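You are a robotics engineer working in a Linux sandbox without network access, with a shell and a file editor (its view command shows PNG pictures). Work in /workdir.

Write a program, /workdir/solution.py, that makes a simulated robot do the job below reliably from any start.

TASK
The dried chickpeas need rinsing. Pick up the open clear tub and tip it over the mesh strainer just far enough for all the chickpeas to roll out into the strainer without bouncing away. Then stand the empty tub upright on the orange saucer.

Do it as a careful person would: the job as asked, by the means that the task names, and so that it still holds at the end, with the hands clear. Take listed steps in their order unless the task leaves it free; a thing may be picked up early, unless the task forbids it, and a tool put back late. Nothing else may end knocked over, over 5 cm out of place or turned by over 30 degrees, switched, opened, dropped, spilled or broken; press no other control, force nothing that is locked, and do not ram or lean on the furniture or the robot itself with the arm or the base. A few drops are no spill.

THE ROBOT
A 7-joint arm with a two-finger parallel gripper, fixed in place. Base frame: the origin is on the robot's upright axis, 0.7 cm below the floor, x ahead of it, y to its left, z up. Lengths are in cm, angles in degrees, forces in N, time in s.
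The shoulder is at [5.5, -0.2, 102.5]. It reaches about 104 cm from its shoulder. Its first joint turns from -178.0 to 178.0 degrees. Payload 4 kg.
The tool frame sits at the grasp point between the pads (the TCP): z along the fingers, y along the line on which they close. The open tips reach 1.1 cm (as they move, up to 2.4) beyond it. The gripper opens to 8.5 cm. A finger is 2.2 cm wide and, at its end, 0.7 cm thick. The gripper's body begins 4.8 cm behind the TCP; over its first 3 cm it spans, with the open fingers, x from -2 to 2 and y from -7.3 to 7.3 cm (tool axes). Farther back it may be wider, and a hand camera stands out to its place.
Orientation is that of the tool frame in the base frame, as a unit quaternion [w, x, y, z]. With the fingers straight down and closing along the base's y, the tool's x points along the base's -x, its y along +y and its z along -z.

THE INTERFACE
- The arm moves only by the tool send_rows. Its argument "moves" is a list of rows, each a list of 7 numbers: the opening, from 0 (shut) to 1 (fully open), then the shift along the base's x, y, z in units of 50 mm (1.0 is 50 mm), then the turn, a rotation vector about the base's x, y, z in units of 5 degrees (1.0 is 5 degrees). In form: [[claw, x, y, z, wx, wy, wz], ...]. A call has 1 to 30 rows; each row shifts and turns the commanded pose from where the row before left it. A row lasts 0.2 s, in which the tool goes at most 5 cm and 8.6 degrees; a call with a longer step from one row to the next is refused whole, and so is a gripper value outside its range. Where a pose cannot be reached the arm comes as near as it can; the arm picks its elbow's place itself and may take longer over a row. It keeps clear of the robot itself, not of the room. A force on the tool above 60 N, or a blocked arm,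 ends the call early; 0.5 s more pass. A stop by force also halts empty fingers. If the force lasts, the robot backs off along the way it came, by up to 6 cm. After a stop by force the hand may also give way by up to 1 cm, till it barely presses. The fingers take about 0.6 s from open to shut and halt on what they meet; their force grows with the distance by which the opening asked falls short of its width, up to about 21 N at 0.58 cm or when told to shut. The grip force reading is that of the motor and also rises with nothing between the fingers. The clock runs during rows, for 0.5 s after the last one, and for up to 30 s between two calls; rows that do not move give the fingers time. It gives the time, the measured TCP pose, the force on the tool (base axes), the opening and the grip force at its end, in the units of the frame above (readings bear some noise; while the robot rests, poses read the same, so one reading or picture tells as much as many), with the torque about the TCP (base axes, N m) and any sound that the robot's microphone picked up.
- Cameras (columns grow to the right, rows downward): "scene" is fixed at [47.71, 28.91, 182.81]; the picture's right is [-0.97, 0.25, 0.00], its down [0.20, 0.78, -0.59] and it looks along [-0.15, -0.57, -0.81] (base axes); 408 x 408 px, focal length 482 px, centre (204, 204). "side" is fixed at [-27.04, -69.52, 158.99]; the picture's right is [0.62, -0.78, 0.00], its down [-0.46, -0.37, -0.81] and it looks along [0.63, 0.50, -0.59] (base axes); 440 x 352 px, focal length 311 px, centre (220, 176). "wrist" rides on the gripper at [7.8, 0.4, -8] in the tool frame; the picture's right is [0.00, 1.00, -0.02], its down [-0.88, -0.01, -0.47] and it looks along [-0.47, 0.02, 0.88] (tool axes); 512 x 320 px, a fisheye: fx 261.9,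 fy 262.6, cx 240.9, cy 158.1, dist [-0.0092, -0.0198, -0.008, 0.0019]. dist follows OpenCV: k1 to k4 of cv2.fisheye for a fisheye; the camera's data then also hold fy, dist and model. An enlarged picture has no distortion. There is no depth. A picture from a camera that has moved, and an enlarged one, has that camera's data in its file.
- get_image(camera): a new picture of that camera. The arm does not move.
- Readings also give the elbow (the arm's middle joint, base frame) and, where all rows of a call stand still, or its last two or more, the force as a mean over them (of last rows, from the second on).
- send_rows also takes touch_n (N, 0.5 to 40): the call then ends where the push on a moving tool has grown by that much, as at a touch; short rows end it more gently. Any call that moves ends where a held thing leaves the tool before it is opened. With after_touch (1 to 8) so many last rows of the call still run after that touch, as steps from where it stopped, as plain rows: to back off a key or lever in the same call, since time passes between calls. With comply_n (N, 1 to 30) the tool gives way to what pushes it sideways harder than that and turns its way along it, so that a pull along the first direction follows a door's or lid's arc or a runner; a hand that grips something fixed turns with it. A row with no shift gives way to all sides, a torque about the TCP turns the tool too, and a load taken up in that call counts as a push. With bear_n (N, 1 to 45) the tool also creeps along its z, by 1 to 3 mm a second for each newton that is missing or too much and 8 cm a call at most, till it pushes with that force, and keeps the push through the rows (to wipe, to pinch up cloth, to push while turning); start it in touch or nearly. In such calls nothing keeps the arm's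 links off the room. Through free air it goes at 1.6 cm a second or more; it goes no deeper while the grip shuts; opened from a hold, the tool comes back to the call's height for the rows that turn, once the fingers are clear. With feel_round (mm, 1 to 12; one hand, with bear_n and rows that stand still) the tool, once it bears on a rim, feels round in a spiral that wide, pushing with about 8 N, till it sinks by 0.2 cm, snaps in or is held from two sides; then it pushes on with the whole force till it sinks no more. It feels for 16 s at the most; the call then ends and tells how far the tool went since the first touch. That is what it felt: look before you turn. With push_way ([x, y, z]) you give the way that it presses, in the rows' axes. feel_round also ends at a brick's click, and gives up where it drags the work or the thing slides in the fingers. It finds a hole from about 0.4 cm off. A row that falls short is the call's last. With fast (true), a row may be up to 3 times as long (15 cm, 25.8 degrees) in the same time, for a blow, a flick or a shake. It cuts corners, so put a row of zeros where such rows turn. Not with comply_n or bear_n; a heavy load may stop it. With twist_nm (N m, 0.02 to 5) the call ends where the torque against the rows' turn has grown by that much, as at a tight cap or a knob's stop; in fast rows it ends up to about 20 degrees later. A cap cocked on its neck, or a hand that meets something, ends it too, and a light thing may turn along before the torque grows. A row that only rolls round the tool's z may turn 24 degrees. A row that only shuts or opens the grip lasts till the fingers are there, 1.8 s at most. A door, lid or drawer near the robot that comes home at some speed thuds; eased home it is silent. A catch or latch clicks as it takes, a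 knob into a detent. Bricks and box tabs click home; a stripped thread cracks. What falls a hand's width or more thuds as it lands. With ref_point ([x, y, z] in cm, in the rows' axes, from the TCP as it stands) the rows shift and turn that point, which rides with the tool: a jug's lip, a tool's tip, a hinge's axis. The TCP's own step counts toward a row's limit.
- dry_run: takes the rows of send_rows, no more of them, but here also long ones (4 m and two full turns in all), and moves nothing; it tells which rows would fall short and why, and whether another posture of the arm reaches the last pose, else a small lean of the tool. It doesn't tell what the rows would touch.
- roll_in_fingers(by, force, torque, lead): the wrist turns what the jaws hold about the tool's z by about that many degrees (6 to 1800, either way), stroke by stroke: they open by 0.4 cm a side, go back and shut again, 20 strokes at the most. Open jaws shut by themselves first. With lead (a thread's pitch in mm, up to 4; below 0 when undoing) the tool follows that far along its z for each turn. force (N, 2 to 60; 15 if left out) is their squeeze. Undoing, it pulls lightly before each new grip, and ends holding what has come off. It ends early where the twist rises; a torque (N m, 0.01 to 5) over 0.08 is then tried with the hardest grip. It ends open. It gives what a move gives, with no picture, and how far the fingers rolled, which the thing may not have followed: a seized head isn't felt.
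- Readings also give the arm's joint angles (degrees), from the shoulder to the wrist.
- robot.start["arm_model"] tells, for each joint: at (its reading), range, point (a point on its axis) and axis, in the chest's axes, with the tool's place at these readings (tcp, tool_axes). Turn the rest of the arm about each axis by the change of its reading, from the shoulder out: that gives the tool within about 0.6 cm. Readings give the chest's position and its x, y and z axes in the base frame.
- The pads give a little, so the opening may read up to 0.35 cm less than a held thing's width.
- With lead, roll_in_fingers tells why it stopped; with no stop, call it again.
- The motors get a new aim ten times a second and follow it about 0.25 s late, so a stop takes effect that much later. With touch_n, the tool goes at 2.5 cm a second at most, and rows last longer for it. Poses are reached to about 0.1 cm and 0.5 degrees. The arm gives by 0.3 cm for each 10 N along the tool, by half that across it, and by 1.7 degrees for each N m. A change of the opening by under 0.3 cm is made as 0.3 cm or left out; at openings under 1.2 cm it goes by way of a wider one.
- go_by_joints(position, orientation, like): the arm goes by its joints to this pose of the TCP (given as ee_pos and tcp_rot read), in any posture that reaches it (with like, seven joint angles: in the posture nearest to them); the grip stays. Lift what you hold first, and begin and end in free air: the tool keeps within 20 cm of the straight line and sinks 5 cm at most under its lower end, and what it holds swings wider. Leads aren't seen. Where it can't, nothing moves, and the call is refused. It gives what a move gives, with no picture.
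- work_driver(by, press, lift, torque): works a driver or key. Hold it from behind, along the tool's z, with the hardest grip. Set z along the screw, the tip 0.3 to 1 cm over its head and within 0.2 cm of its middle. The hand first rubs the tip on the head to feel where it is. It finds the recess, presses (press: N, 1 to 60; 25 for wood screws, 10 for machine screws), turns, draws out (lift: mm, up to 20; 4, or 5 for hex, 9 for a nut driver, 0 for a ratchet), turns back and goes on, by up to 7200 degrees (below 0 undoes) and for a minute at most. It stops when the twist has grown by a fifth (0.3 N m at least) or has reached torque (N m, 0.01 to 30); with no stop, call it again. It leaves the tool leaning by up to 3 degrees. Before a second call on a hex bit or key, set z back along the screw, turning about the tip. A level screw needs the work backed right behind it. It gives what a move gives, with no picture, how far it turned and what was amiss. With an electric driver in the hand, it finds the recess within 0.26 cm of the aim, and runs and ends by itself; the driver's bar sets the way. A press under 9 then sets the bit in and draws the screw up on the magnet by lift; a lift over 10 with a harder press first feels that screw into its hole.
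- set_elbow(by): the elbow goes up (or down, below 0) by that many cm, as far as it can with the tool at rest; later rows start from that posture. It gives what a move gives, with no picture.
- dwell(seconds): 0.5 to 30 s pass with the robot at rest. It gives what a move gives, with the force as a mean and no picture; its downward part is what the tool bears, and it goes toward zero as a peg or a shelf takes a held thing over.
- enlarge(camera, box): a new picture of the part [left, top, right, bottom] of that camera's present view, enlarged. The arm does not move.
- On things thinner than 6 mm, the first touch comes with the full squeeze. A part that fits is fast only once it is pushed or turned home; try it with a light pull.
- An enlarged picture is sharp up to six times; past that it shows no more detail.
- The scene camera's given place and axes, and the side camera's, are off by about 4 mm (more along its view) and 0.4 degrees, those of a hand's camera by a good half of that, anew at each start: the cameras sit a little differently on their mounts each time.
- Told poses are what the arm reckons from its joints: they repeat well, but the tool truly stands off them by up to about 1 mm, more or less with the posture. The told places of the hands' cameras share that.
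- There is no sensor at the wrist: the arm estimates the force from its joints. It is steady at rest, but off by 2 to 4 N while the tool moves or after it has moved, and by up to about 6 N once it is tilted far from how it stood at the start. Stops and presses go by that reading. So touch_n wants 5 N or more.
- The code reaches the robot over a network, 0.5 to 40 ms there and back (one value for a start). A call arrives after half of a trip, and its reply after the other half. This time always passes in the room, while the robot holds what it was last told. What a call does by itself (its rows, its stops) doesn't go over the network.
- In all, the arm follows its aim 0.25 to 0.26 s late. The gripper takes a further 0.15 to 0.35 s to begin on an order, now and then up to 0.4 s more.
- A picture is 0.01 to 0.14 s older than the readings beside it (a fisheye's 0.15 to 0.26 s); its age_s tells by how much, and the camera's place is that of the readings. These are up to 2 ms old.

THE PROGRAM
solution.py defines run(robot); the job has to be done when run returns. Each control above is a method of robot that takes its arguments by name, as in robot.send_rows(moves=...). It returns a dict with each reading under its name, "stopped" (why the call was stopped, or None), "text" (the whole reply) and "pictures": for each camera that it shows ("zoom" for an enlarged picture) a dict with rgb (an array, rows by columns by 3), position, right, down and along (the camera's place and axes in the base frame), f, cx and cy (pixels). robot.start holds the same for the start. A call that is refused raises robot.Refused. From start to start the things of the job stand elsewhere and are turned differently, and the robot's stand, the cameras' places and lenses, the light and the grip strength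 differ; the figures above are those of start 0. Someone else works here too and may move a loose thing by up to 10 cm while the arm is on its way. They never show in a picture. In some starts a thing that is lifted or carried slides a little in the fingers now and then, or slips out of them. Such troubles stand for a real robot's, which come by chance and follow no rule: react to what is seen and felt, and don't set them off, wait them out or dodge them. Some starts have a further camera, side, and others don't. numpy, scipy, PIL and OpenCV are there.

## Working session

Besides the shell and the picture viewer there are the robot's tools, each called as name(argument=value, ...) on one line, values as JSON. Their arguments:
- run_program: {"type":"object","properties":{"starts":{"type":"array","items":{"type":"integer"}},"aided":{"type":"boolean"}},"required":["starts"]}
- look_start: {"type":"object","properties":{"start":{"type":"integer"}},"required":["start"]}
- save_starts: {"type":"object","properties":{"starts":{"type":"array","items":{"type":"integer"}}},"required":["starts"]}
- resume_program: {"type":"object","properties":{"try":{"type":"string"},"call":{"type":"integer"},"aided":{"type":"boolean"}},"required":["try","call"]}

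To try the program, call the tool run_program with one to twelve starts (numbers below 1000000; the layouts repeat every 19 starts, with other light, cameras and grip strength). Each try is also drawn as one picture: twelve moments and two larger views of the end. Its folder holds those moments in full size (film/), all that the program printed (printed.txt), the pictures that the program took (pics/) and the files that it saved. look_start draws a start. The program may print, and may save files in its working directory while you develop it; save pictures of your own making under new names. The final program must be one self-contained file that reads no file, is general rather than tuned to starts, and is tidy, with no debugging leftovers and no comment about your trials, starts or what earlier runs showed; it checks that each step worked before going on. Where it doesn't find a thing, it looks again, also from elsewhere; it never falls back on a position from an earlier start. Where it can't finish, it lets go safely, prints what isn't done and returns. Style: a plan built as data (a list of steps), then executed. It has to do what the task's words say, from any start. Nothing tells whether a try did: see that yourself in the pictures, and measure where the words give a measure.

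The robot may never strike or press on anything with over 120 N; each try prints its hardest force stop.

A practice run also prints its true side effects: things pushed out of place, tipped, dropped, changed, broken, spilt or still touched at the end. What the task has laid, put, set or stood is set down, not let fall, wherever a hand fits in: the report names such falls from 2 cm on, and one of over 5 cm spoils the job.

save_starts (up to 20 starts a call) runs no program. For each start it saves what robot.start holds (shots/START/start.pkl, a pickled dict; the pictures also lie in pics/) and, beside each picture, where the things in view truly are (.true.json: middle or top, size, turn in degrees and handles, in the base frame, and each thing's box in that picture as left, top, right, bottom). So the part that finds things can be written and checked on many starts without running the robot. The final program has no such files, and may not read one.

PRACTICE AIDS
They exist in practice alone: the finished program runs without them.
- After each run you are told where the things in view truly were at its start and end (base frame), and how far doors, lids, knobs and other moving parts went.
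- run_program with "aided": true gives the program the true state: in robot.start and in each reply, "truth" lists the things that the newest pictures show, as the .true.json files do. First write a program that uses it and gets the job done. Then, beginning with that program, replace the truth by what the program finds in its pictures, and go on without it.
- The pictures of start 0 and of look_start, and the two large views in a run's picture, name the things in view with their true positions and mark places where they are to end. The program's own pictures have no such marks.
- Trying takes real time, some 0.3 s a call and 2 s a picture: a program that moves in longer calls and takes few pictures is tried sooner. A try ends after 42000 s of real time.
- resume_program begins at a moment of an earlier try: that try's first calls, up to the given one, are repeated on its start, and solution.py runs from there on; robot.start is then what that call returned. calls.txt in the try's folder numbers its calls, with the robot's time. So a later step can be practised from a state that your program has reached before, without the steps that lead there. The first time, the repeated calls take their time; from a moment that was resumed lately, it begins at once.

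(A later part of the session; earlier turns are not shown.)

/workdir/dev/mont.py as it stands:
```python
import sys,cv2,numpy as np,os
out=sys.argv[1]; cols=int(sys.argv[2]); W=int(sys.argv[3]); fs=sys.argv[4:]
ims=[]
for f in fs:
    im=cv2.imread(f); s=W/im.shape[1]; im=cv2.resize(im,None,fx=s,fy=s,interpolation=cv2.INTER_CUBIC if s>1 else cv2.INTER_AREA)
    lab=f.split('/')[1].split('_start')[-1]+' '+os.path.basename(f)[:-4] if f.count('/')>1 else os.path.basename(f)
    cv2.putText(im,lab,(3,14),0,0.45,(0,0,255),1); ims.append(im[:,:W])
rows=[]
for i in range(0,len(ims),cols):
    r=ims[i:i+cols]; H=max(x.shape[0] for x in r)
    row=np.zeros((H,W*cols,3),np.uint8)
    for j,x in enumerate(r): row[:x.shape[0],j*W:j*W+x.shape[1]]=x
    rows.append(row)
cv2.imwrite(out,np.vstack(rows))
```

```bash
cd /workdir; cut -c1-300 runs/003_start5/printed.txt; python3 dev/mont.py dev/m.png 6 300 runs/003_start5/pics/0*[0-9][1-9]_*.png
```

```text
go [ 61.3 -31.1 107.3] -> [61.35, -31.17, 107.24] None [-29.8, 54.5, -2.9, 14.6, 2.6, 111.1, 9.2] [-1.4, -0.4, 0.8] 3.36 0.1
go [ 61.3 -31.1  95.3] -> [61.27, -31.14, 95.25] None [-30.7, 50.2, -3.3, 45.8, 2.6, 84.2, 8.1] [0.1, -0.5, -1.1] 3.36 0.0
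go [ 61.3 -31.1  92.3] -> [61.32, -31.14, 92.23] None [-30.7, 51.1, -3.2, 49.5, 2.6, 79.6, 8.0] [0.7, -0.2, 1.8] 3.36 0.3
go [ 61.3 -31.1  92.3] -> [61.31, -31.34, 92.59] None [-30.1, 50.9, -2.7, 49.3, 3.2, 79.9, 7.7] [0.2, -2.0, 4.0] 0.36 17.7
go [ 61.3 -31.1  92.3] -> [61.3, -31.34, 92.61] None [-30.2, 50.9, -2.7, 49.2, 3.2, 79.9, 7.7] [-0.5, -1.9, 4.1] 0.36 18.6
go [ 61.3 -31.1  96.3] -> [61.33, -31.14, 96.36] None [-30.6, 50.1, -3.1, 43.9, 2.4, 86.2, 8.3] [-0.3, -0.2, -2.1] 0.33 17.2
[{'name': 'food tub', 'centre': [59.6, -35.8, 93.8], 'size': [14.6, 10.8, 6.2], 'yaw': 160.0, 'tilt': 5, 'foot_top_z': [90.2, 97.4]}]
go [ 61.3 -31.1 107.3] -> [61.29, -31.16, 107.28] None [-29.8, 54.6, -2.2, 14.3, 1.9, 111.4, 9.1] [-0.2, -1.0, -1.7] 0.33 17.4
go [ 72.5 -11.1 107.3] -> [67.22, -20.25, 107.15] None [-18.4, 60.5, 0.3, 1.1, -0.4, 118.0, -34.1] [0.0, -1.4, -1.5] 0.33 17.8
go [ 73.1 -11.  107.6] -> [67.66, -20.38, 108.1] None [-27.2, 29.6, -1.8, 67.8, -18.2, 59.2, -20.4] [-1.6, -1.3, 5.7] 0.81 20.4
go [ 72.2 -11.2 106.8] -> [66.69, -20.65, 106.59] None [-64.0, 30.1, -41.2, 100.8, -64.1, 19.9, 38.0] [0.9, -1.1, -1.5] 0.33 17.4
go [ 71.6 -11.3 106.9] -> [66.46, -20.41, 106.87] None [-75.1, 39.3, -55.6, 108.3, -107.6, 18.1, 90.1] [1.5, -0.6, -1.6] 0.27 17.3
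go [ 70.9 -11.4 106.8] -> [65.7, -20.52, 106.72] None [-73.2, 41.9, -47.9, 114.1, -121.4, 36.3, 107.9] [2.2, 1.7, -2.3] 0.27 18.0
go [ 69.4 -11.7 107.6] -> [64.16, -20.76, 107.6] None [-75.2, 47.9, -47.1, 117.9, -122.9, 49.6, 117.2] [2.4, 1.5, -3.4] 0.27 17.7
go [ 67.9 -12.  108.2] -> [62.72, -21.09, 108.17] None [-76.3, 56.0, -47.1, 119.6, -121.1, 61.1, 125.1] [1.8, 2.4, -2.2] 0.27 17.0
go [ 70.9 -11.4 106.8] -> [65.76, -20.51, 106.82] None [-73.4, 42.1, -48.4, 113.9, -121.3, 35.8, 107.6] [0.3, 2.5, -1.8] 0.27 17.3
go [ 72.2 -11.2 106.8] -> [66.99, -20.26, 106.8] None [-65.1, 31.1, -43.1, 100.9, -65.7, 19.6, 39.6] [1.6, 1.9, -2.3] 0.33 17.6
go [ 73.1 -11.  107.6] -> [67.88, -20.08, 107.54] None [-24.7, 29.4, 2.5, 69.4, -21.8, 58.0, -18.1] [0.6, 0.0, -2.6] 0.27 17.7
go [ 72.5 -11.1 107.3] -> [67.27, -20.13, 107.3] None [-18.2, 59.8, 7.6, 2.3, -7.6, 117.4, -34.1] [0.5, -0.4, 0.8] 0.27 17.2
[{'name': 'food tub', 'centre': [62.6, -22.2, 105.3], 'size': [14.6, 10.8, 6.2], 'yaw': 128.0, 'tilt': 47, 'foot_top_z': [97.5, 113.0]}]
go [ 48.6 -55.1 107.3] -> [55.19, -42.04, 107.13] None [-40.5, 59.9, 8.2, 2.3, -8.2, 117.1, -12.0] [0.5, 0.0, -0.9] 0.27 17.4
go [ 48.6 -55.1  96. ] -> [55.16, -41.94, 95.86] None [-37.8, 51.2, 8.6, 42.5, -6.8, 85.9, -9.2] [0.3, -0.1, 0.9] 0.33 17.1
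go [ 48.6 -55.1  92.5] -> [55.18, -41.95, 95.79] stopped in row 4: the force on the tool changed by as much as was asked; the commanded pose now lies on the row's line, as far along as the tool got [-37.8, 51.4, 8.6, 42.4, -6.8, 85.9, -9.3] [0.7, -0.5, 1.4] 0.33 17.8
go [ 55.2 -42.   95.8] -> [55.17, -41.96, 95.67] None [-37.7, 51.4, 8.6, 42.6, -6.8, 85.7, -9.3] [0.3, -1.1, 0.9] 3.0 0.0
go [ 55.2 -42.   95.8] -> [55.18, -41.96, 95.7] None [-37.7, 51.4, 8.6, 42.6, -6.8, 85.7, -9.3] [0.3, -1.0, 0.7] 3.0 0.0
go [ 55.2 -42.  107.8] -> [55.06, -42.01, 107.59] None [-40.4, 59.3, 8.6, 2.8, -8.3, 117.0, -11.8] [1.3, 0.3, 0.4] 3.0 0.2
[{'name': 'food tub', 'centre': [49.0, -39.7, 90.2], 'size': [14.6, 10.8, 6.2], 'yaw': 115.0, 'tilt': 0, 'foot_top_z': [87.0, 93.3]}]
```

View /workdir/dev/m.png

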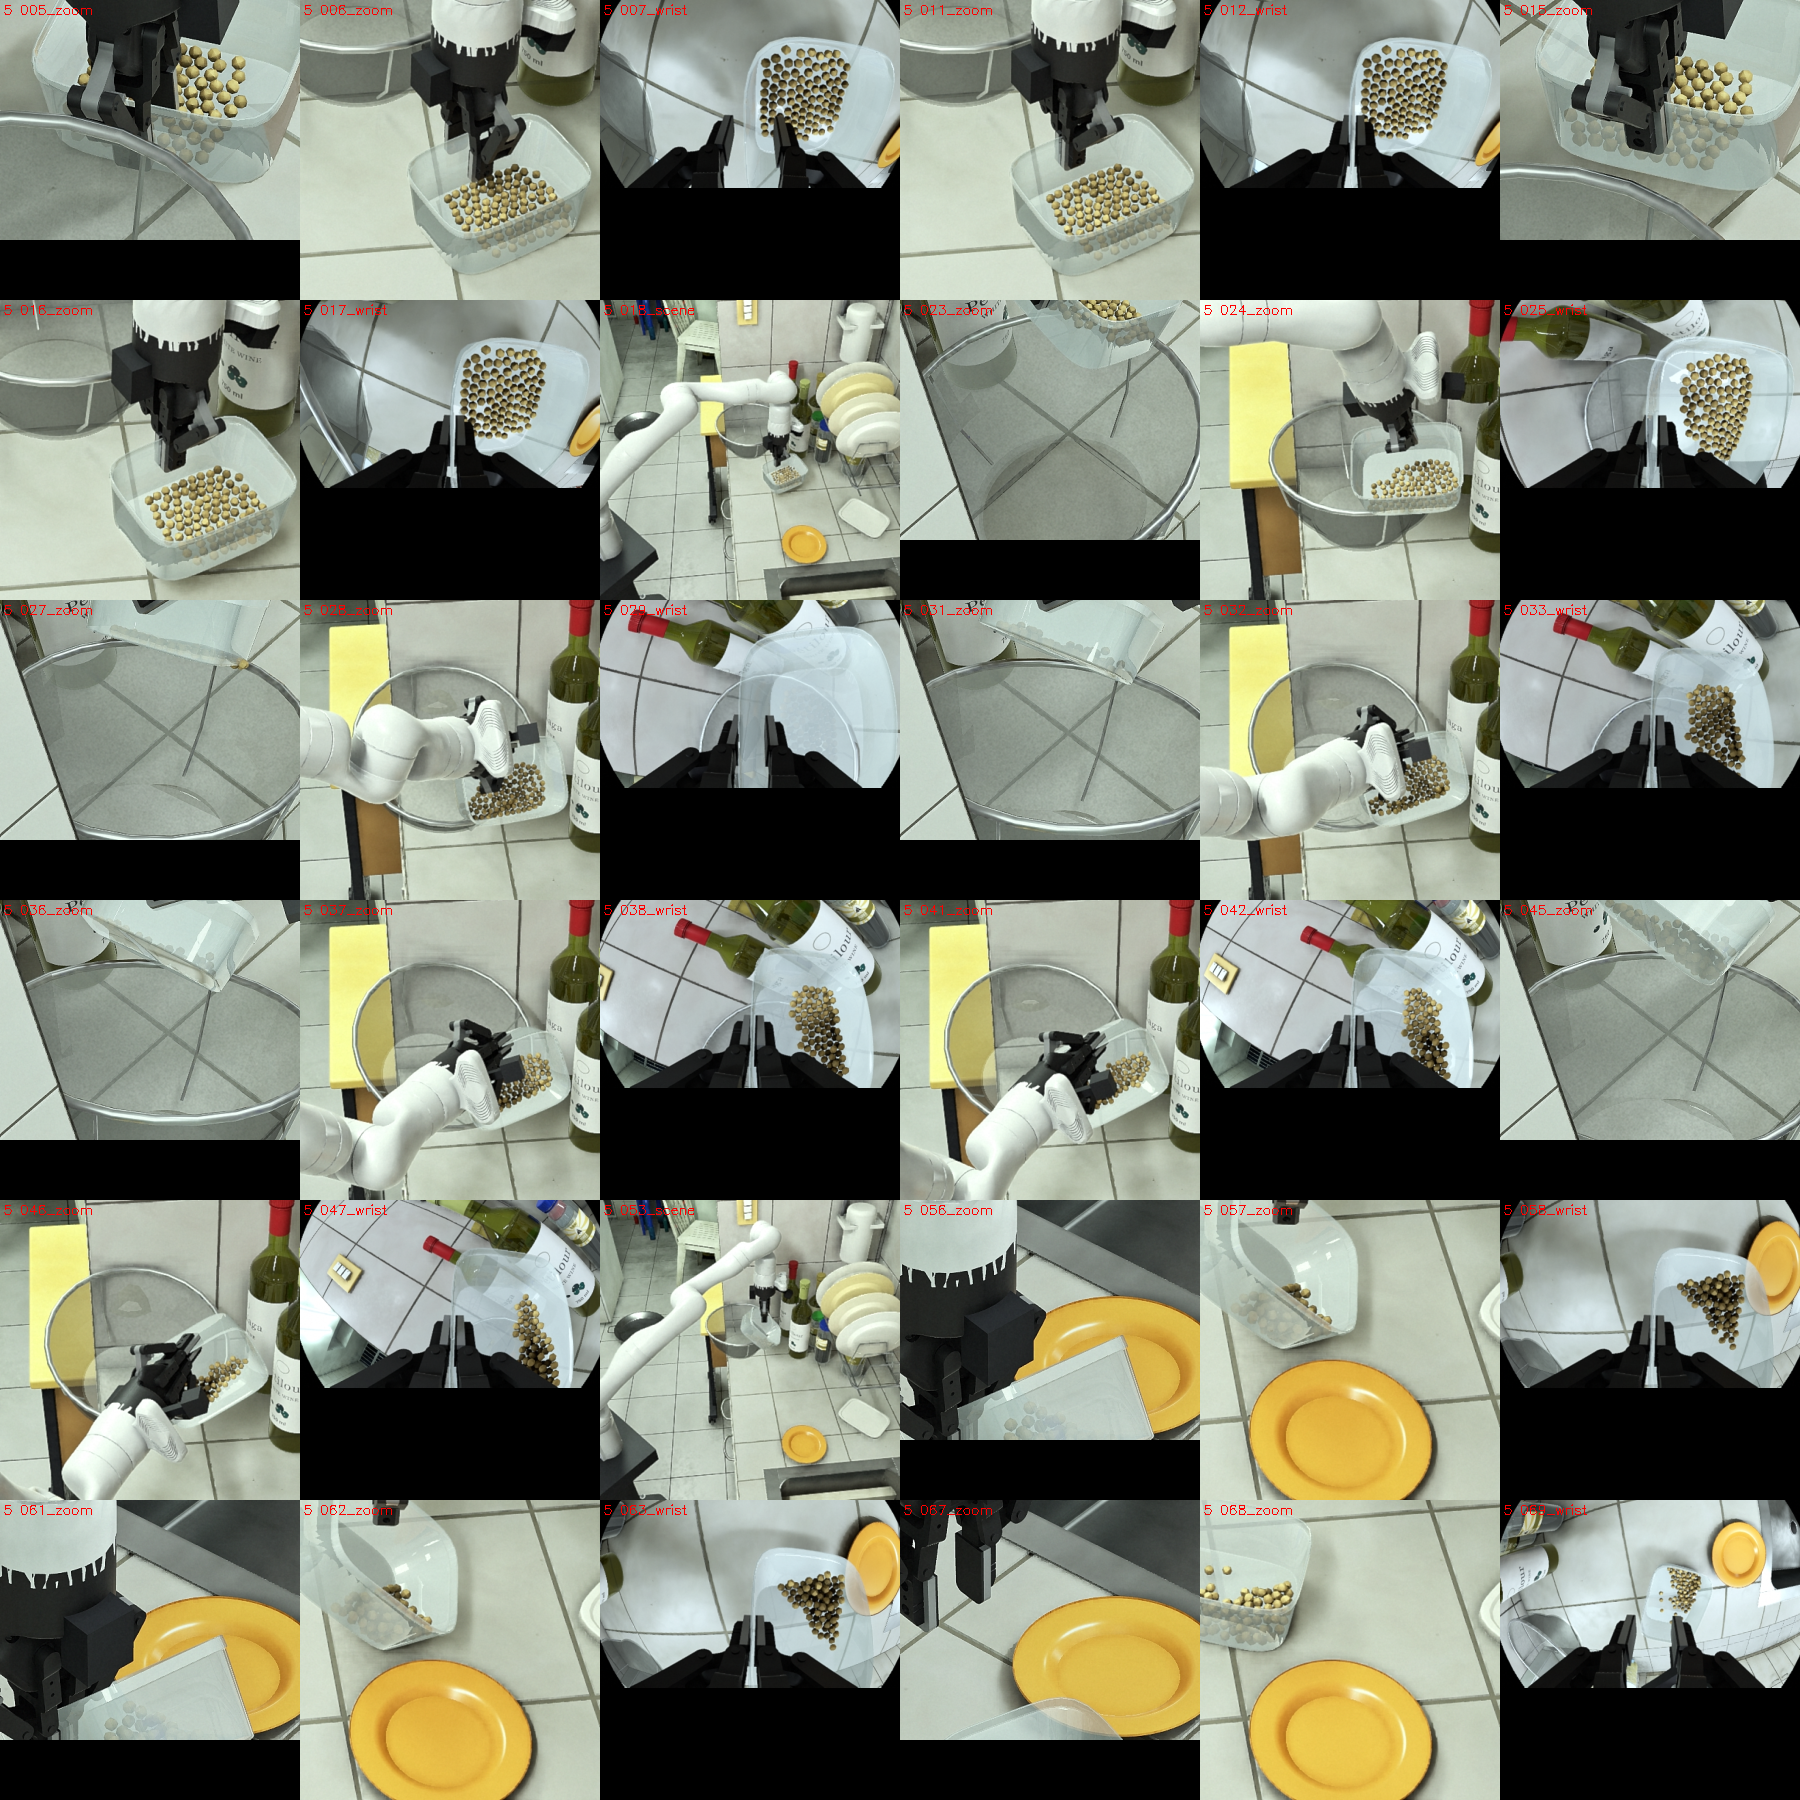

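save_starts(starts=[19,20,21,22,23,24,25,26,27,28,29,30,31,32,33,34,35,36,37])

```text
shots/19: start.pkl, pics/000_scene.true.json, pics/000_wrist.true.json, pics/000_side.true.json
shots/20: start.pkl, pics/000_scene.true.json, pics/000_wrist.true.json, pics/000_side.true.json
shots/21: start.pkl, pics/000_scene.true.json, pics/000_wrist.true.json, pics/000_side.true.json
shots/22: start.pkl, pics/000_scene.true.json, pics/000_wrist.true.json, pics/000_side.true.json
shots/23: start.pkl, pics/000_scene.true.json, pics/000_wrist.true.json, pics/000_side.true.json
shots/24: start.pkl, pics/000_scene.true.json, pics/000_wrist.true.json, pics/000_side.true.json
shots/25: start.pkl, pics/000_scene.true.json, pics/000_wrist.true.json, pics/000_side.true.json
shots/26: start.pkl, pics/000_scene.true.json, pics/000_wrist.true.json, pics/000_side.true.json
shots/27: start.pkl, pics/000_scene.true.json, pics/000_wrist.true.json, pics/000_side.true.json
shots/28: start.pkl, pics/000_scene.true.json, pics/000_wrist.true.json, pics/000_side.true.json
shots/29: start.pkl, pics/000_scene.true.json, pics/000_wrist.true.json, pics/000_side.true.json
shots/30: start.pkl, pics/000_scene.true.json, pics/000_wrist.true.json, pics/000_side.true.json
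shots/31: start.pkl, pics/000_scene.true.json, pics/000_wrist.true.json, pics/000_side.true.json
shots/32: start.pkl, pics/000_scene.true.json, pics/000_wrist.true.json, pics/000_side.true.json
shots/33: start.pkl, pics/000_scene.true.json, pics/000_wrist.true.json, pics/000_side.true.json
shots/34: start.pkl, pics/000_scene.true.json, pics/000_wrist.true.json, pics/000_side.true.json
shots/35: start.pkl, pics/000_scene.true.json, pics/000_wrist.true.json, pics/000_side.true.json
shots/36: start.pkl, pics/000_scene.true.json, pics/000_wrist.true.json, pics/000_side.true.json
shots/37: start.pkl, pics/000_scene.true.json, pics/000_wrist.true.json, pics/000_side.true.json
```

```bash
cd /workdir; cat > dev/stats.py <<'E'
import json,pickle,glob,numpy as np
def az(v): return np.degrees(np.arctan2(v[1],v[0]))
for s in sorted(range(38),key=lambda s:(s%19,s)):
    d=pickle.load(open(f'shots/{s}/start.pkl','rb'))
    T={}
    for f in glob.glob(f'shots/{s}/pics/*.true.json'):
        for t in json.load(open(f))['things']: T[t['name']]=t
    b=np.array(d['arm_model']['point'][0][:2])
    t,S,sa=[np.array(T[n]['centre'][:2]) for n in ('food tub','mesh strainer','saucer')]
    print(s,len(d['pictures']),'z',T['saucer']['foot_top_z'][0],'sh',d['chest position'][2],'tub r %.0f az %.0f yaw %.0f'%(np.linalg.norm(t-b),az(t-b),T['food tub']['yaw']),'S r %.0f az %.0f'%(np.linalg.norm(S-b),az(S-b)),'sa r %.0f az %.0f'%(np.linalg.norm(sa-b),az(sa-b)),'t-S %.1f az %.0f'%(np.linalg.norm(S-t),az(S-t)),'t-sa %.0f'%np.linalg.norm(sa-t),T['food tub']['size'][0],T['mesh strainer']['size'][0],T['saucer']['size'][0])
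E
python3 dev/stats.py
```

```text
0 3 z 86.9 sh 102.48 tub r 52 az -42 yaw 144 S r 54 az -18 sa r 49 az -77 t-S 21.7 az 55 t-sa 31 14.6 25.4 14.0
19 3 z 86.9 sh 102.48 tub r 52 az -42 yaw 144 S r 54 az -18 sa r 49 az -77 t-S 21.7 az 55 t-sa 31 14.6 25.4 14.0
1 3 z 85.3 sh 102.49 tub r 52 az -21 yaw -38 S r 62 az -4 sa r 58 az -39 t-S 19.6 az 49 t-sa 18 14.6 25.4 14.0
20 3 z 85.3 sh 102.49 tub r 52 az -21 yaw -38 S r 62 az -4 sa r 58 az -39 t-S 19.6 az 49 t-sa 18 14.6 25.4 14.0
2 3 z 86.7 sh 102.48 tub r 55 az -46 yaw -61 S r 59 az -20 sa r 67 az -63 t-S 26.0 az 47 t-sa 21 14.6 25.4 14.0
21 3 z 86.7 sh 102.48 tub r 55 az -46 yaw -61 S r 59 az -20 sa r 67 az -63 t-S 26.0 az 47 t-sa 21 14.6 25.4 14.0
3 3 z 86.1 sh 102.48 tub r 52 az -28 yaw -120 S r 62 az -4 sa r 64 az -49 t-S 25.3 az 51 t-sa 24 14.6 25.4 14.0
22 3 z 86.1 sh 102.48 tub r 52 az -28 yaw -120 S r 62 az -4 sa r 64 az -49 t-S 25.3 az 51 t-sa 24 14.6 25.4 14.0
4 3 z 85.5 sh 102.48 tub r 50 az -45 yaw 33 S r 58 az -22 sa r 53 az -67 t-S 22.9 az 37 t-sa 20 14.6 25.4 14.0
23 3 z 85.5 sh 102.48 tub r 50 az -45 yaw 33 S r 58 az -22 sa r 53 az -67 t-S 22.9 az 37 t-sa 20 14.6 25.4 14.0
5 3 z 87.0 sh 102.49 tub r 64 az -34 yaw 160 S r 63 az -11 sa r 68 az -56 t-S 25.4 az 70 t-sa 26 14.6 25.4 14.0
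24 3 z 87.0 sh 102.48 tub r 64 az -34 yaw 160 S r 63 az -11 sa r 68 az -56 t-S 25.4 az 70 t-sa 26 14.6 25.4 14.0
6 3 z 86.3 sh 102.49 tub r 54 az -38 yaw -8 S r 62 az -17 sa r 57 az -64 t-S 22.6 az 43 t-sa 26 14.6 25.4 14.0
25 3 z 86.3 sh 102.47 tub r 54 az -38 yaw -8 S r 62 az -17 sa r 57 az -64 t-S 22.5 az 42 t-sa 26 14.6 25.4 14.0
7 3 z 86.6 sh 102.49 tub r 68 az -37 yaw 143 S r 61 az -11 sa r 56 az -57 t-S 29.7 az 80 t-sa 24 14.6 25.4 14.0
26 3 z 86.6 sh 102.49 tub r 68 az -37 yaw 143 S r 61 az -11 sa r 56 az -57 t-S 29.7 az 80 t-sa 24 14.6 25.4 14.0
8 3 z 87.1 sh 102.5 tub r 59 az -36 yaw 109 S r 62 az -10 sa r 62 az -53 t-S 27.2 az 61 t-sa 18 14.6 25.4 14.0
27 3 z 87.1 sh 102.48 tub r 59 az -36 yaw 109 S r 62 az -10 sa r 62 az -53 t-S 27.2 az 61 t-sa 18 14.6 25.4 14.0
9 3 z 86.5 sh 102.47 tub r 55 az -44 yaw 155 S r 56 az -16 sa r 55 az -61 t-S 26.6 az 59 t-sa 17 14.6 25.4 14.0
28 3 z 86.5 sh 102.48 tub r 55 az -44 yaw 155 S r 56 az -16 sa r 55 az -61 t-S 26.6 az 59 t-sa 17 14.6 25.4 14.0
10 3 z 86.6 sh 102.48 tub r 57 az -33 yaw 165 S r 58 az -6 sa r 54 az -55 t-S 27.0 az 68 t-sa 22 14.6 25.4 14.0
29 3 z 86.6 sh 102.49 tub r 57 az -33 yaw 165 S r 58 az -6 sa r 54 az -55 t-S 27.0 az 68 t-sa 22 14.6 25.4 14.0
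11 3 z 86.2 sh 102.51 tub r 63 az -33 yaw 51 S r 60 az -5 sa r 62 az -49 t-S 29.6 az 78 t-sa 18 14.6 25.4 14.0
30 3 z 86.2 sh 102.46 tub r 63 az -33 yaw 51 S r 60 az -5 sa r 62 az -49 t-S 29.6 az 78 t-sa 18 14.6 25.4 14.0
12 3 z 86.0 sh 102.47 tub r 62 az -35 yaw -65 S r 60 az -10 sa r 55 az -56 t-S 26.2 az 72 t-sa 22 14.6 25.4 14.0
31 3 z 86.0 sh 102.47 tub r 62 az -35 yaw -65 S r 60 az -10 sa r 55 az -56 t-S 26.2 az 72 t-sa 22 14.6 25.4 14.0
13 3 z 86.5 sh 102.48 tub r 63 az -35 yaw 113 S r 63 az -11 sa r 69 az -49 t-S 26.9 az 67 t-sa 17 14.6 25.4 14.0
32 3 z 86.5 sh 102.49 tub r 63 az -35 yaw 113 S r 63 az -11 sa r 69 az -49 t-S 26.9 az 67 t-sa 17 14.6 25.4 14.0
14 3 z 87.1 sh 102.47 tub r 61 az -37 yaw -42 S r 60 az -14 sa r 65 az -60 t-S 24.4 az 69 t-sa 25 14.6 25.4 14.0
33 3 z 87.1 sh 102.47 tub r 61 az -37 yaw -42 S r 60 az -14 sa r 65 az -60 t-S 24.4 az 69 t-sa 25 14.6 25.4 14.0
15 3 z 86.6 sh 102.48 tub r 64 az -34 yaw -40 S r 60 az -10 sa r 64 az -57 t-S 26.2 az 76 t-sa 25 14.6 25.4 14.0
34 3 z 86.6 sh 102.46 tub r 64 az -34 yaw -40 S r 60 az -10 sa r 64 az -57 t-S 26.2 az 76 t-sa 25 14.6 25.4 14.0
16 3 z 85.6 sh 102.46 tub r 54 az -36 yaw -168 S r 61 az -14 sa r 72 az -57 t-S 22.8 az 48 t-sa 29 14.6 25.4 14.0
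35 3 z 85.6 sh 102.49 tub r 54 az -36 yaw -168 S r 61 az -14 sa r 72 az -57 t-S 22.8 az 48 t-sa 29 14.6 25.4 14.0
17 3 z 86.7 sh 102.48 tub r 47 az -31 yaw 129 S r 57 az -10 sa r 58 az -60 t-S 21.6 az 41 t-sa 28 14.6 25.4 14.0
36 3 z 86.7 sh 102.48 tub r 47 az -31 yaw 129 S r 57 az -10 sa r 58 az -60 t-S 21.6 az 41 t-sa 28 14.6 25.4 14.0
18 3 z 86.9 sh 102.47 tub r 54 az -39 yaw 0 S r 60 az -14 sa r 64 az -61 t-S 25.4 az 51 t-sa 24 14.6 25.4 14.0
37 3 z 86.9 sh 102.48 tub r 54 az -39 yaw 0 S r 60 az -14 sa r 64 az -61 t-S 25.4 az 51 t-sa 24 14.6 25.4 14.0
```

```bash
cd /workdir; cat > dev/lib1.py <<'E'
import numpy as np, cv2, pickle
from scipy.spatial.transform import Rotation as Rot
Z=np.array([0,0,1.])
def unit(az): return np.array([np.cos(np.radians(az)),np.sin(np.radians(az)),0])
def azim(v): return np.degrees(np.arctan2(v[1],v[0]))
def wrap(a): return (a+180)%360-180
def rot_of(r):
    w,x,y,z=r['tcp_rot']; return Rot.from_quat([x,y,z,w])
def down(az):
    x=unit(az); return Rot.from_matrix(np.c_[x,np.cross(-Z,x),-Z])
def tip(az,deg): return Rot.from_rotvec(np.cross(Z,unit(az))*np.radians(deg))
def project(c,P):
    d=np.asarray(P,float)-c['position']; x,y,z=d@c['right'],d@c['down'],d@c['along']
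    if c.get('model')=='fisheye':
        r=np.hypot(x,y)+1e-9; t=np.arctan2(r,z); k=c['dist']
        s=t*(1+k[0]*t**2+k[1]*t**4+k[2]*t**6+k[3]*t**8)/r
        return np.stack([c['cx']+c['f']*x*s,c['cy']+c['fy']*y*s],-1)
    return np.stack([c['cx']+c['f']*x/z,c['cy']+c['f']*y/z],-1)
class Arm:
    def __init__(s,robot):
        s.r=robot; s.take(robot.start); s.g=1.0
    def take(s,r):
        s.last=r; s.p=np.array(r['ee_pos']); s.R=rot_of(r)
    def rows(s,path,v,w):
        p,R=s.p,s.R; out=[]
        for q,Q in path:
            d=np.array(q)-p; rv=np.degrees((Q*R.inv()).as_rotvec())
            n=max(1,int(np.ceil(max(np.linalg.norm(d)/v,np.linalg.norm(rv)/w))))
            out+=[[float(x) for x in (s.g,*(d/n/5),*(rv/n/5))]]*n
            p,R=np.array(q),Q
        return out
    def dry(s,path): return s.r.dry_run(moves=s.rows(path,1e3,1e3))['text']
    def go(s,path,g=None,v=4.0,w=8.0,**kw):
        if g is not None: s.g=g
        rows=s.rows(path,v,w)
        for i in range(0,len(rows),30):
            s.take(s.r.send_rows(moves=rows[i:i+30],**kw))
            if s.last['stopped']: break
        err=np.linalg.norm(s.p-path[-1][0])
        print('t',s.last['t'],'go',np.round(path[-1][0],1),'err %.2f'%err,s.last['stopped'],s.last['joint angles'],s.last['elbow'],s.last['contact_force'],s.last['grip_width'],s.last['finger_force'],s.last.get('sound'))
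        if err>1 and not s.last['stopped']:
            print(s.last['text']); raise RuntimeError('short')
        return s.last
def zoom_at(robot,cam,c,P,half):
    u,v=project(c,P); h,w=c['rgb'].shape[:2]
    u=np.clip(u,half,w-half); v=np.clip(v,half,h-half)
    return robot.enlarge(camera=cam,box=[int(u-half),int(v-half),int(u+half),int(v+half)])
E
cp dev/lib1.py solution.py; cat >> solution.py <<'E'
def run(robot):
    st=robot.start
    T={t['name']:t for t in st['truth']}
    S=np.array(T['mesh strainer']['centre']); zs=T['mesh strainer']['foot_top_z'][1]; S[2]=zs
    a=Arm(robot); B=np.array([6,0,0.])
    beta=azim(S-B); bt=beta-25
    P=B+unit(bt)*50+Z*(zs+9)
    a.go([(B+unit(bt)*40+Z*118,down(bt-90)),(P,down(bt))],g=0)
    def path(h,off):
        d=beta+180+off; c=beta+off-90*h
        R=down(c)
        pts=[(P,down((c+bt)/2)),(P-unit(d)*5,tip(d,-5)*R)]
        for th,u,z in ((30,-3,13),(55,-2,11),(70,-2,9),(80,-2,9),(90,-2,10),(100,-2,12)):
            pts.append((S+unit(d)*u+Z*z,tip(d,th)*R))
        return pts+pts[-2::-1]+[(P,down(bt))]
    for h in (1,-1):
        for off in (-30,-20,-10,0,10,20,30,45):
            print(h,off,a.dry(path(h,off))[:250])
    for h,off in ((1,0),(1,30),(-1,0),(-1,20)):
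        p=path(h,off); t=a.dry(p); print('RUN',h,off,t[:200])
        if 'row ' in t and 'short by' in t: continue
        for q in (p[:2],p[2:4],p[4:6],p[6:8],p[8:12],p[12:]): a.go(q)
E
```

```text
(no output)
```

run_program(starts=[0,5], aided=true)

```text
start 0: the program ran to its end; ended at 73 s after 45 calls; force stops 0; side effects: none; picture: runs/005_start0/film.png
truly, at the start (base frame, cm): food tub middle [44.5, -34.5, 90.0], turned 144.0 degrees; mesh strainer middle [57.1, -16.8, 93.0], turned -34.0 degrees; saucer middle [16.8, -47.5, 87.7], turned -153.0 degrees
truly, at the end (base frame, cm): food tub middle [44.5, -34.5, 90.0], turned 144.0 degrees; mesh strainer middle [57.1, -16.8, 93.0], turned -34.0 degrees; saucer middle [16.8, -47.5, 87.7], turned -153.0 degrees; wine bottle middle [67.3, -34.0, 103.6], turned -22.0 degrees; peppercorn jar middle [66.0, -43.7, 95.9], turned -53.0 degrees; melamine plate middle [58.1, -59.3, 118.6], turned -50.0 degrees; melamine plate middle [65.1, -53.8, 119.4], turned -48.0 degrees; melamine plate middle [68.5, -51.2, 120.2], turned -49.0 degrees; melamine plate middle [51.2, -65.0, 118.6], turned -50.0 degrees; wine bottle middle [75.2, -24.6, 103.6], turned -98.0 degrees; salt jar middle [68.1, -56.1, 95.1], turned -123.0 degrees; bay leaf jar middle [76.9, -41.3, 94.4], turned -117.0 degrees; lid middle [46.7, -68.4, 87.3], turned -92.0 degrees; wine bottle middle [82.2, -33.4, 100.4], turned -60.0 degrees
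truly, parts that move: bottom light switch turns from 0 (shut) to 20 (open) degrees: 20 at the start, 20 to 20 on the way, 20 at the end; middle light switch turns from 0 (shut) to 20 (open) degrees: 20 at the start, 20 to 20 on the way, 20 at the end; top light switch turns from 0 (shut) to 20 (open) degrees: 20 at the start, 20 to 20 on the way, 20 at the end
one
t 24.4 go [ 59.1 -16.4 110.1] err 0.06 None [-74.0, 16.9, -45.7, 107.7, -55.8, 29.9, -1.6] [8.59, -11.49, 142.9] [1.2, 1.0, -0.5] 0.0 17.4 None
t 26.5 go [ 59.1 -16.4 108.1] err 0.04 None [-83.9, 37.0, -55.6, 125.4, -120.2, 38.2, 81.3] [7.8, -24.81, 136.41] [2.6, 2.5, -1.2] 0.0 17.1 None
t 27.9 go [ 59.1 -16.4 111.1] err 0.08 None [-80.1, 51.0, -52.1, 128.8, -124.3, 61.6, 100.9] [10.8, -32.01, 129.4] [1.1, 2.4, -2.0] 0.0 17.0 None
t 31.1 go [ 59.1 -16.4 110.1] err 0.08 None [-77.1, 18.2, -50.5, 107.6, -52.2, 28.2, -4.6] [8.1, -12.49, 142.61] [3.4, 1.1, -0.4] 0.0 16.9 None
t 35.0 go [ 42.4 -34.2 108.1] err 0.08 None [-53.0, 27.1, -17.0, 65.8, 7.7, 87.9, -5.8] [17.02, -15.51, 140.0] [1.0, -0.9, 1.6] 0.0 16.8 None
RUN -1 0 every row is in reach
t 38.7 go [ 47.2 -35.8 108.1] err 0.08 None [-53.8, 42.1, -38.0, 45.1, 25.4, 103.5, 99.4] [21.9, -22.9, 134.01] [-1.0, 1.3, -0.4] 0.0 16.4 None
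t 41.6 go [ 59.  -17.4 110.1] err 0.10 None [-42.9, 6.3, -27.0, 115.7, 44.0, 5.3, 47.4] [8.8, -3.41, 144.3] [2.1, 1.4, -0.1] 0.0 16.6 None
t 44.9 go [ 59.  -17.4 108.1] err 0.13 None [-12.4, 18.2, 8.0, 139.2, 2.9, -57.5, 86.5] [18.8, -3.41, 142.42] [1.6, 0.5, 0.2] 0.0 17.2 None
t 46.4 go [ 59.  -17.4 111.1] err 0.12 None [-12.2, 34.6, 7.8, 143.2, -0.6, -97.5, 85.4] [29.3, -5.61, 137.09] [2.1, 2.3, -2.5] 0.0 17.0 None
t 48.9 go [ 59.  -17.4 110.1] err 0.10 None [-26.5, 5.5, -8.6, 116.3, 10.7, 3.3, 79.4] [9.29, -2.19, 144.39] [1.7, 0.0, -0.7] 0.0 17.0 None
t 54.7 go [ 42.4 -34.2 108.1] err 0.13 None [-37.0, 26.1, 10.9, 66.6, -4.7, 87.6, 4.0] [20.5, -11.6, 140.19] [-0.7, -2.1, -1.2] 0.0 17.0 None
RUN -1 20 every row is in reach
t 58.9 go [ 47.4 -34.1 108.1] err 0.07 None [-44.4, 36.1, -15.8, 50.6, 12.3, 98.2, 124.9] [23.31, -17.72, 136.59] [-0.3, -0.5, -0.1] 0.0 17.6 None
t 61.5 go [ 59.1 -16.7 110.1] err 0.06 None [-82.7, 17.6, -62.3, 111.4, -41.2, 14.3, 156.3] [6.7, -12.2, 142.69] [1.7, 0.2, -0.2] 0.0 17.3 None
t 63.2 go [ 59.1 -16.7 108.1] err 0.02 None [-88.9, 59.9, -87.5, 131.9, -9.3, -36.8, 157.4] [5.62, -36.1, 124.1] [1.6, -0.6, -1.4] 0.0 17.1 None
t 64.5 go [ 59.1 -16.7 111.1] err 0.07 None [-85.0, 74.5, -81.4, 135.2, 21.5, -53.2, 149.8] [8.49, -40.29, 114.31] [1.7, 2.1, -1.8] 0.0 17.0 None
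t 66.9 go [ 59.1 -16.7 110.1] err 0.05 None [-87.0, 21.1, -70.4, 111.4, -18.9, 11.4, 136.1] [5.8, -14.6, 141.99] [1.5, 0.3, -0.3] 0.0 16.8 None
t 73.1 go [ 42.4 -34.2 108.1] err 0.09 None [-45.0, 26.3, -2.7, 65.9, 1.1, 87.8, -0.6] [18.78, -13.6, 140.2] [0.4, 0.1, 0.1] 0.0 16.8 None

start 5: the program ran to its end; ended at 76 s after 45 calls; force stops 0; side effects: none; picture: runs/005_start5/film.png
truly, at the start (base frame, cm): food tub middle [59.6, -35.8, 90.2], turned 160.0 degrees; mesh strainer middle [68.2, -11.9, 93.2], turned -55.0 degrees; saucer middle [43.7, -56.0, 87.9], turned -121.0 degrees
truly, at the end (base frame, cm): food tub middle [59.6, -35.8, 90.2], turned 160.0 degrees; mesh strainer middle [68.2, -11.9, 93.2], turned -55.0 degrees; saucer middle [43.7, -56.0, 87.9], turned -121.0 degrees; wine bottle middle [77.8, -29.2, 103.8], turned -101.0 degrees; peppercorn jar middle [81.2, -38.3, 96.0], turned -120.0 degrees; melamine plate middle [74.1, -54.3, 118.8], turned -43.0 degrees; melamine plate middle [67.9, -60.8, 118.8], turned -43.0 degrees; melamine plate middle [80.3, -48.0, 119.6], turned -41.0 degrees; wine bottle middle [85.8, -18.5, 103.8], turned -138.0 degrees; melamine plate middle [83.3, -45.0, 120.4], turned -42.0 degrees; bay leaf jar middle [87.2, -31.0, 94.5], turned -100.0 degrees; salt jar middle [83.0, -50.5, 95.3], turned -76.0 degrees
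truly, parts that move: bottom light switch turns from 0 (shut) to 20 (open) degrees: 20 at the start, 20 to 20 on the way, 20 at the end; middle light switch turns from 0 (shut) to 20 (open) degrees: 20 at the start, 20 to 20 on the way, 20 at the end; top light switch turns from 0 (shut) to 20 (open) degrees: 20 at the start, 20 to 20 on the way, 20 at the end
o [ 70.1 -11.2 110.3] err 0.08 None [-44.8, 25.2, -27.5, 91.4, -47.8, 31.5, -12.7] [18.12, -12.91, 140.7] [1.7, 1.4, -1.3] 0.0 17.2 None
t 26.3 go [ 70.1 -11.2 108.3] err 0.15 None [-74.3, 78.0, -96.3, 109.5, -47.4, -20.6, 33.0] [15.89, -39.81, 111.9] [1.0, 0.4, -2.3] 0.0 17.5 None
t 27.6 go [ 70.1 -11.2 111.3] err 0.07 None [-70.6, 102.3, -108.0, 111.8, -23.8, -21.4, 34.0] [18.4, -39.28, 94.11] [-0.6, 0.8, -1.7] 0.0 17.6 None
t 30.3 go [ 70.1 -11.2 110.3] err 0.08 None [-44.9, 25.2, -27.2, 92.0, -50.3, 31.3, -10.1] [18.09, -12.9, 140.7] [0.9, 0.2, -2.5] 0.0 17.3 None
t 34.3 go [ 46.5 -29.3 108.3] err 0.09 None [-35.2, 26.0, 1.4, 65.8, -0.6, 87.8, 0.4] [20.8, -11.1, 140.32] [-1.3, -0.7, -0.2] 0.0 17.8 None
RUN -1 0 every row is in reach
t 38.0 go [ 51.4 -30.2 108.3] err 0.10 None [-40.2, 39.4, -20.1, 45.3, 14.1, 101.7, 105.3] [25.89, -17.61, 135.12] [-1.4, -1.6, -0.2] 0.0 17.1 None
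t 40.9 go [ 70.2 -12.3 110.3] err 0.11 None [-26.5, 18.2, -20.5, 100.6, 44.4, 9.7, 49.0] [17.31, -6.3, 142.48] [2.4, 0.3, -1.7] 0.0 17.8 None
t 43.7 go [ 70.2 -12.3 108.3] err 0.08 None [18.8, 29.7, 40.8, 123.4, 13.1, -50.2, 63.8] [26.3, 6.19, 138.79] [1.7, 1.6, -1.9] 0.0 17.5 None
t 45.7 go [ 70.2 -12.3 111.3] err 0.14 None [16.8, 42.3, 39.2, 126.2, -1.0, -81.8, 64.8] [33.6, 7.59, 133.31] [1.8, 1.9, -4.1] 0.0 17.7 None
t 49.7 go [ 70.2 -12.3 110.3] err 0.13 None [-18.0, 17.1, -9.1, 101.4, 23.1, 6.9, 68.2] [17.5, -4.3, 142.7] [1.7, 1.2, -2.7] 0.0 17.4 None
t 56.5 go [ 46.5 -29.3 108.3] err 0.14 None [-29.5, 26.3, 11.6, 65.5, -5.4, 88.8, 4.6] [22.12, -9.71, 140.1] [0.1, -0.5, -0.9] 0.0 17.1 None
RUN -1 20 every row is in reach
t 60.6 go [ 51.5 -28.5 108.3] err 0.06 None [-36.8, 36.5, -15.2, 49.6, 11.8, 99.0, 124.8] [25.59, -15.39, 136.4] [-1.2, -1.7, -0.2] 0.0 17.6 None
t 63.5 go [ 70.2 -11.6 110.3] err 0.10 None [-54.3, 26.4, -46.8, 96.4, -18.7, 14.7, 134.8] [16.11, -15.31, 140.4] [1.4, 1.9, -0.2] 0.0 17.5 None
t 64.9 go [ 70.2 -11.6 108.3] err 0.18 None [-70.5, 56.5, -76.5, 115.3, -1.3, -28.1, 146.3] [16.6, -33.1, 126.2] [1.1, 1.0, -2.0] 0.0 16.8 None
t 66.2 go [ 70.2 -11.6 111.3] err 0.11 None [-70.0, 76.9, -81.4, 118.4, 22.9, -44.0, 148.0] [18.89, -38.7, 112.59] [1.6, 2.5, -4.8] 0.0 17.8 None
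t 69.2 go [ 70.2 -11.6 110.3] err 0.11 None [-54.3, 26.7, -47.0, 96.2, -17.4, 14.8, 134.0] [16.21, -15.51, 140.3] [2.5, 0.7, -1.4] 0.0 17.7 None
t 75.5 go [ 46.5 -29.3 108.3] err 0.06 None [-30.3, 26.4, 10.5, 65.6, -5.0, 88.6, 3.9] [21.92, -9.89, 140.09] [-0.4, -0.9, -1.4] 0.0 18.0 None
```

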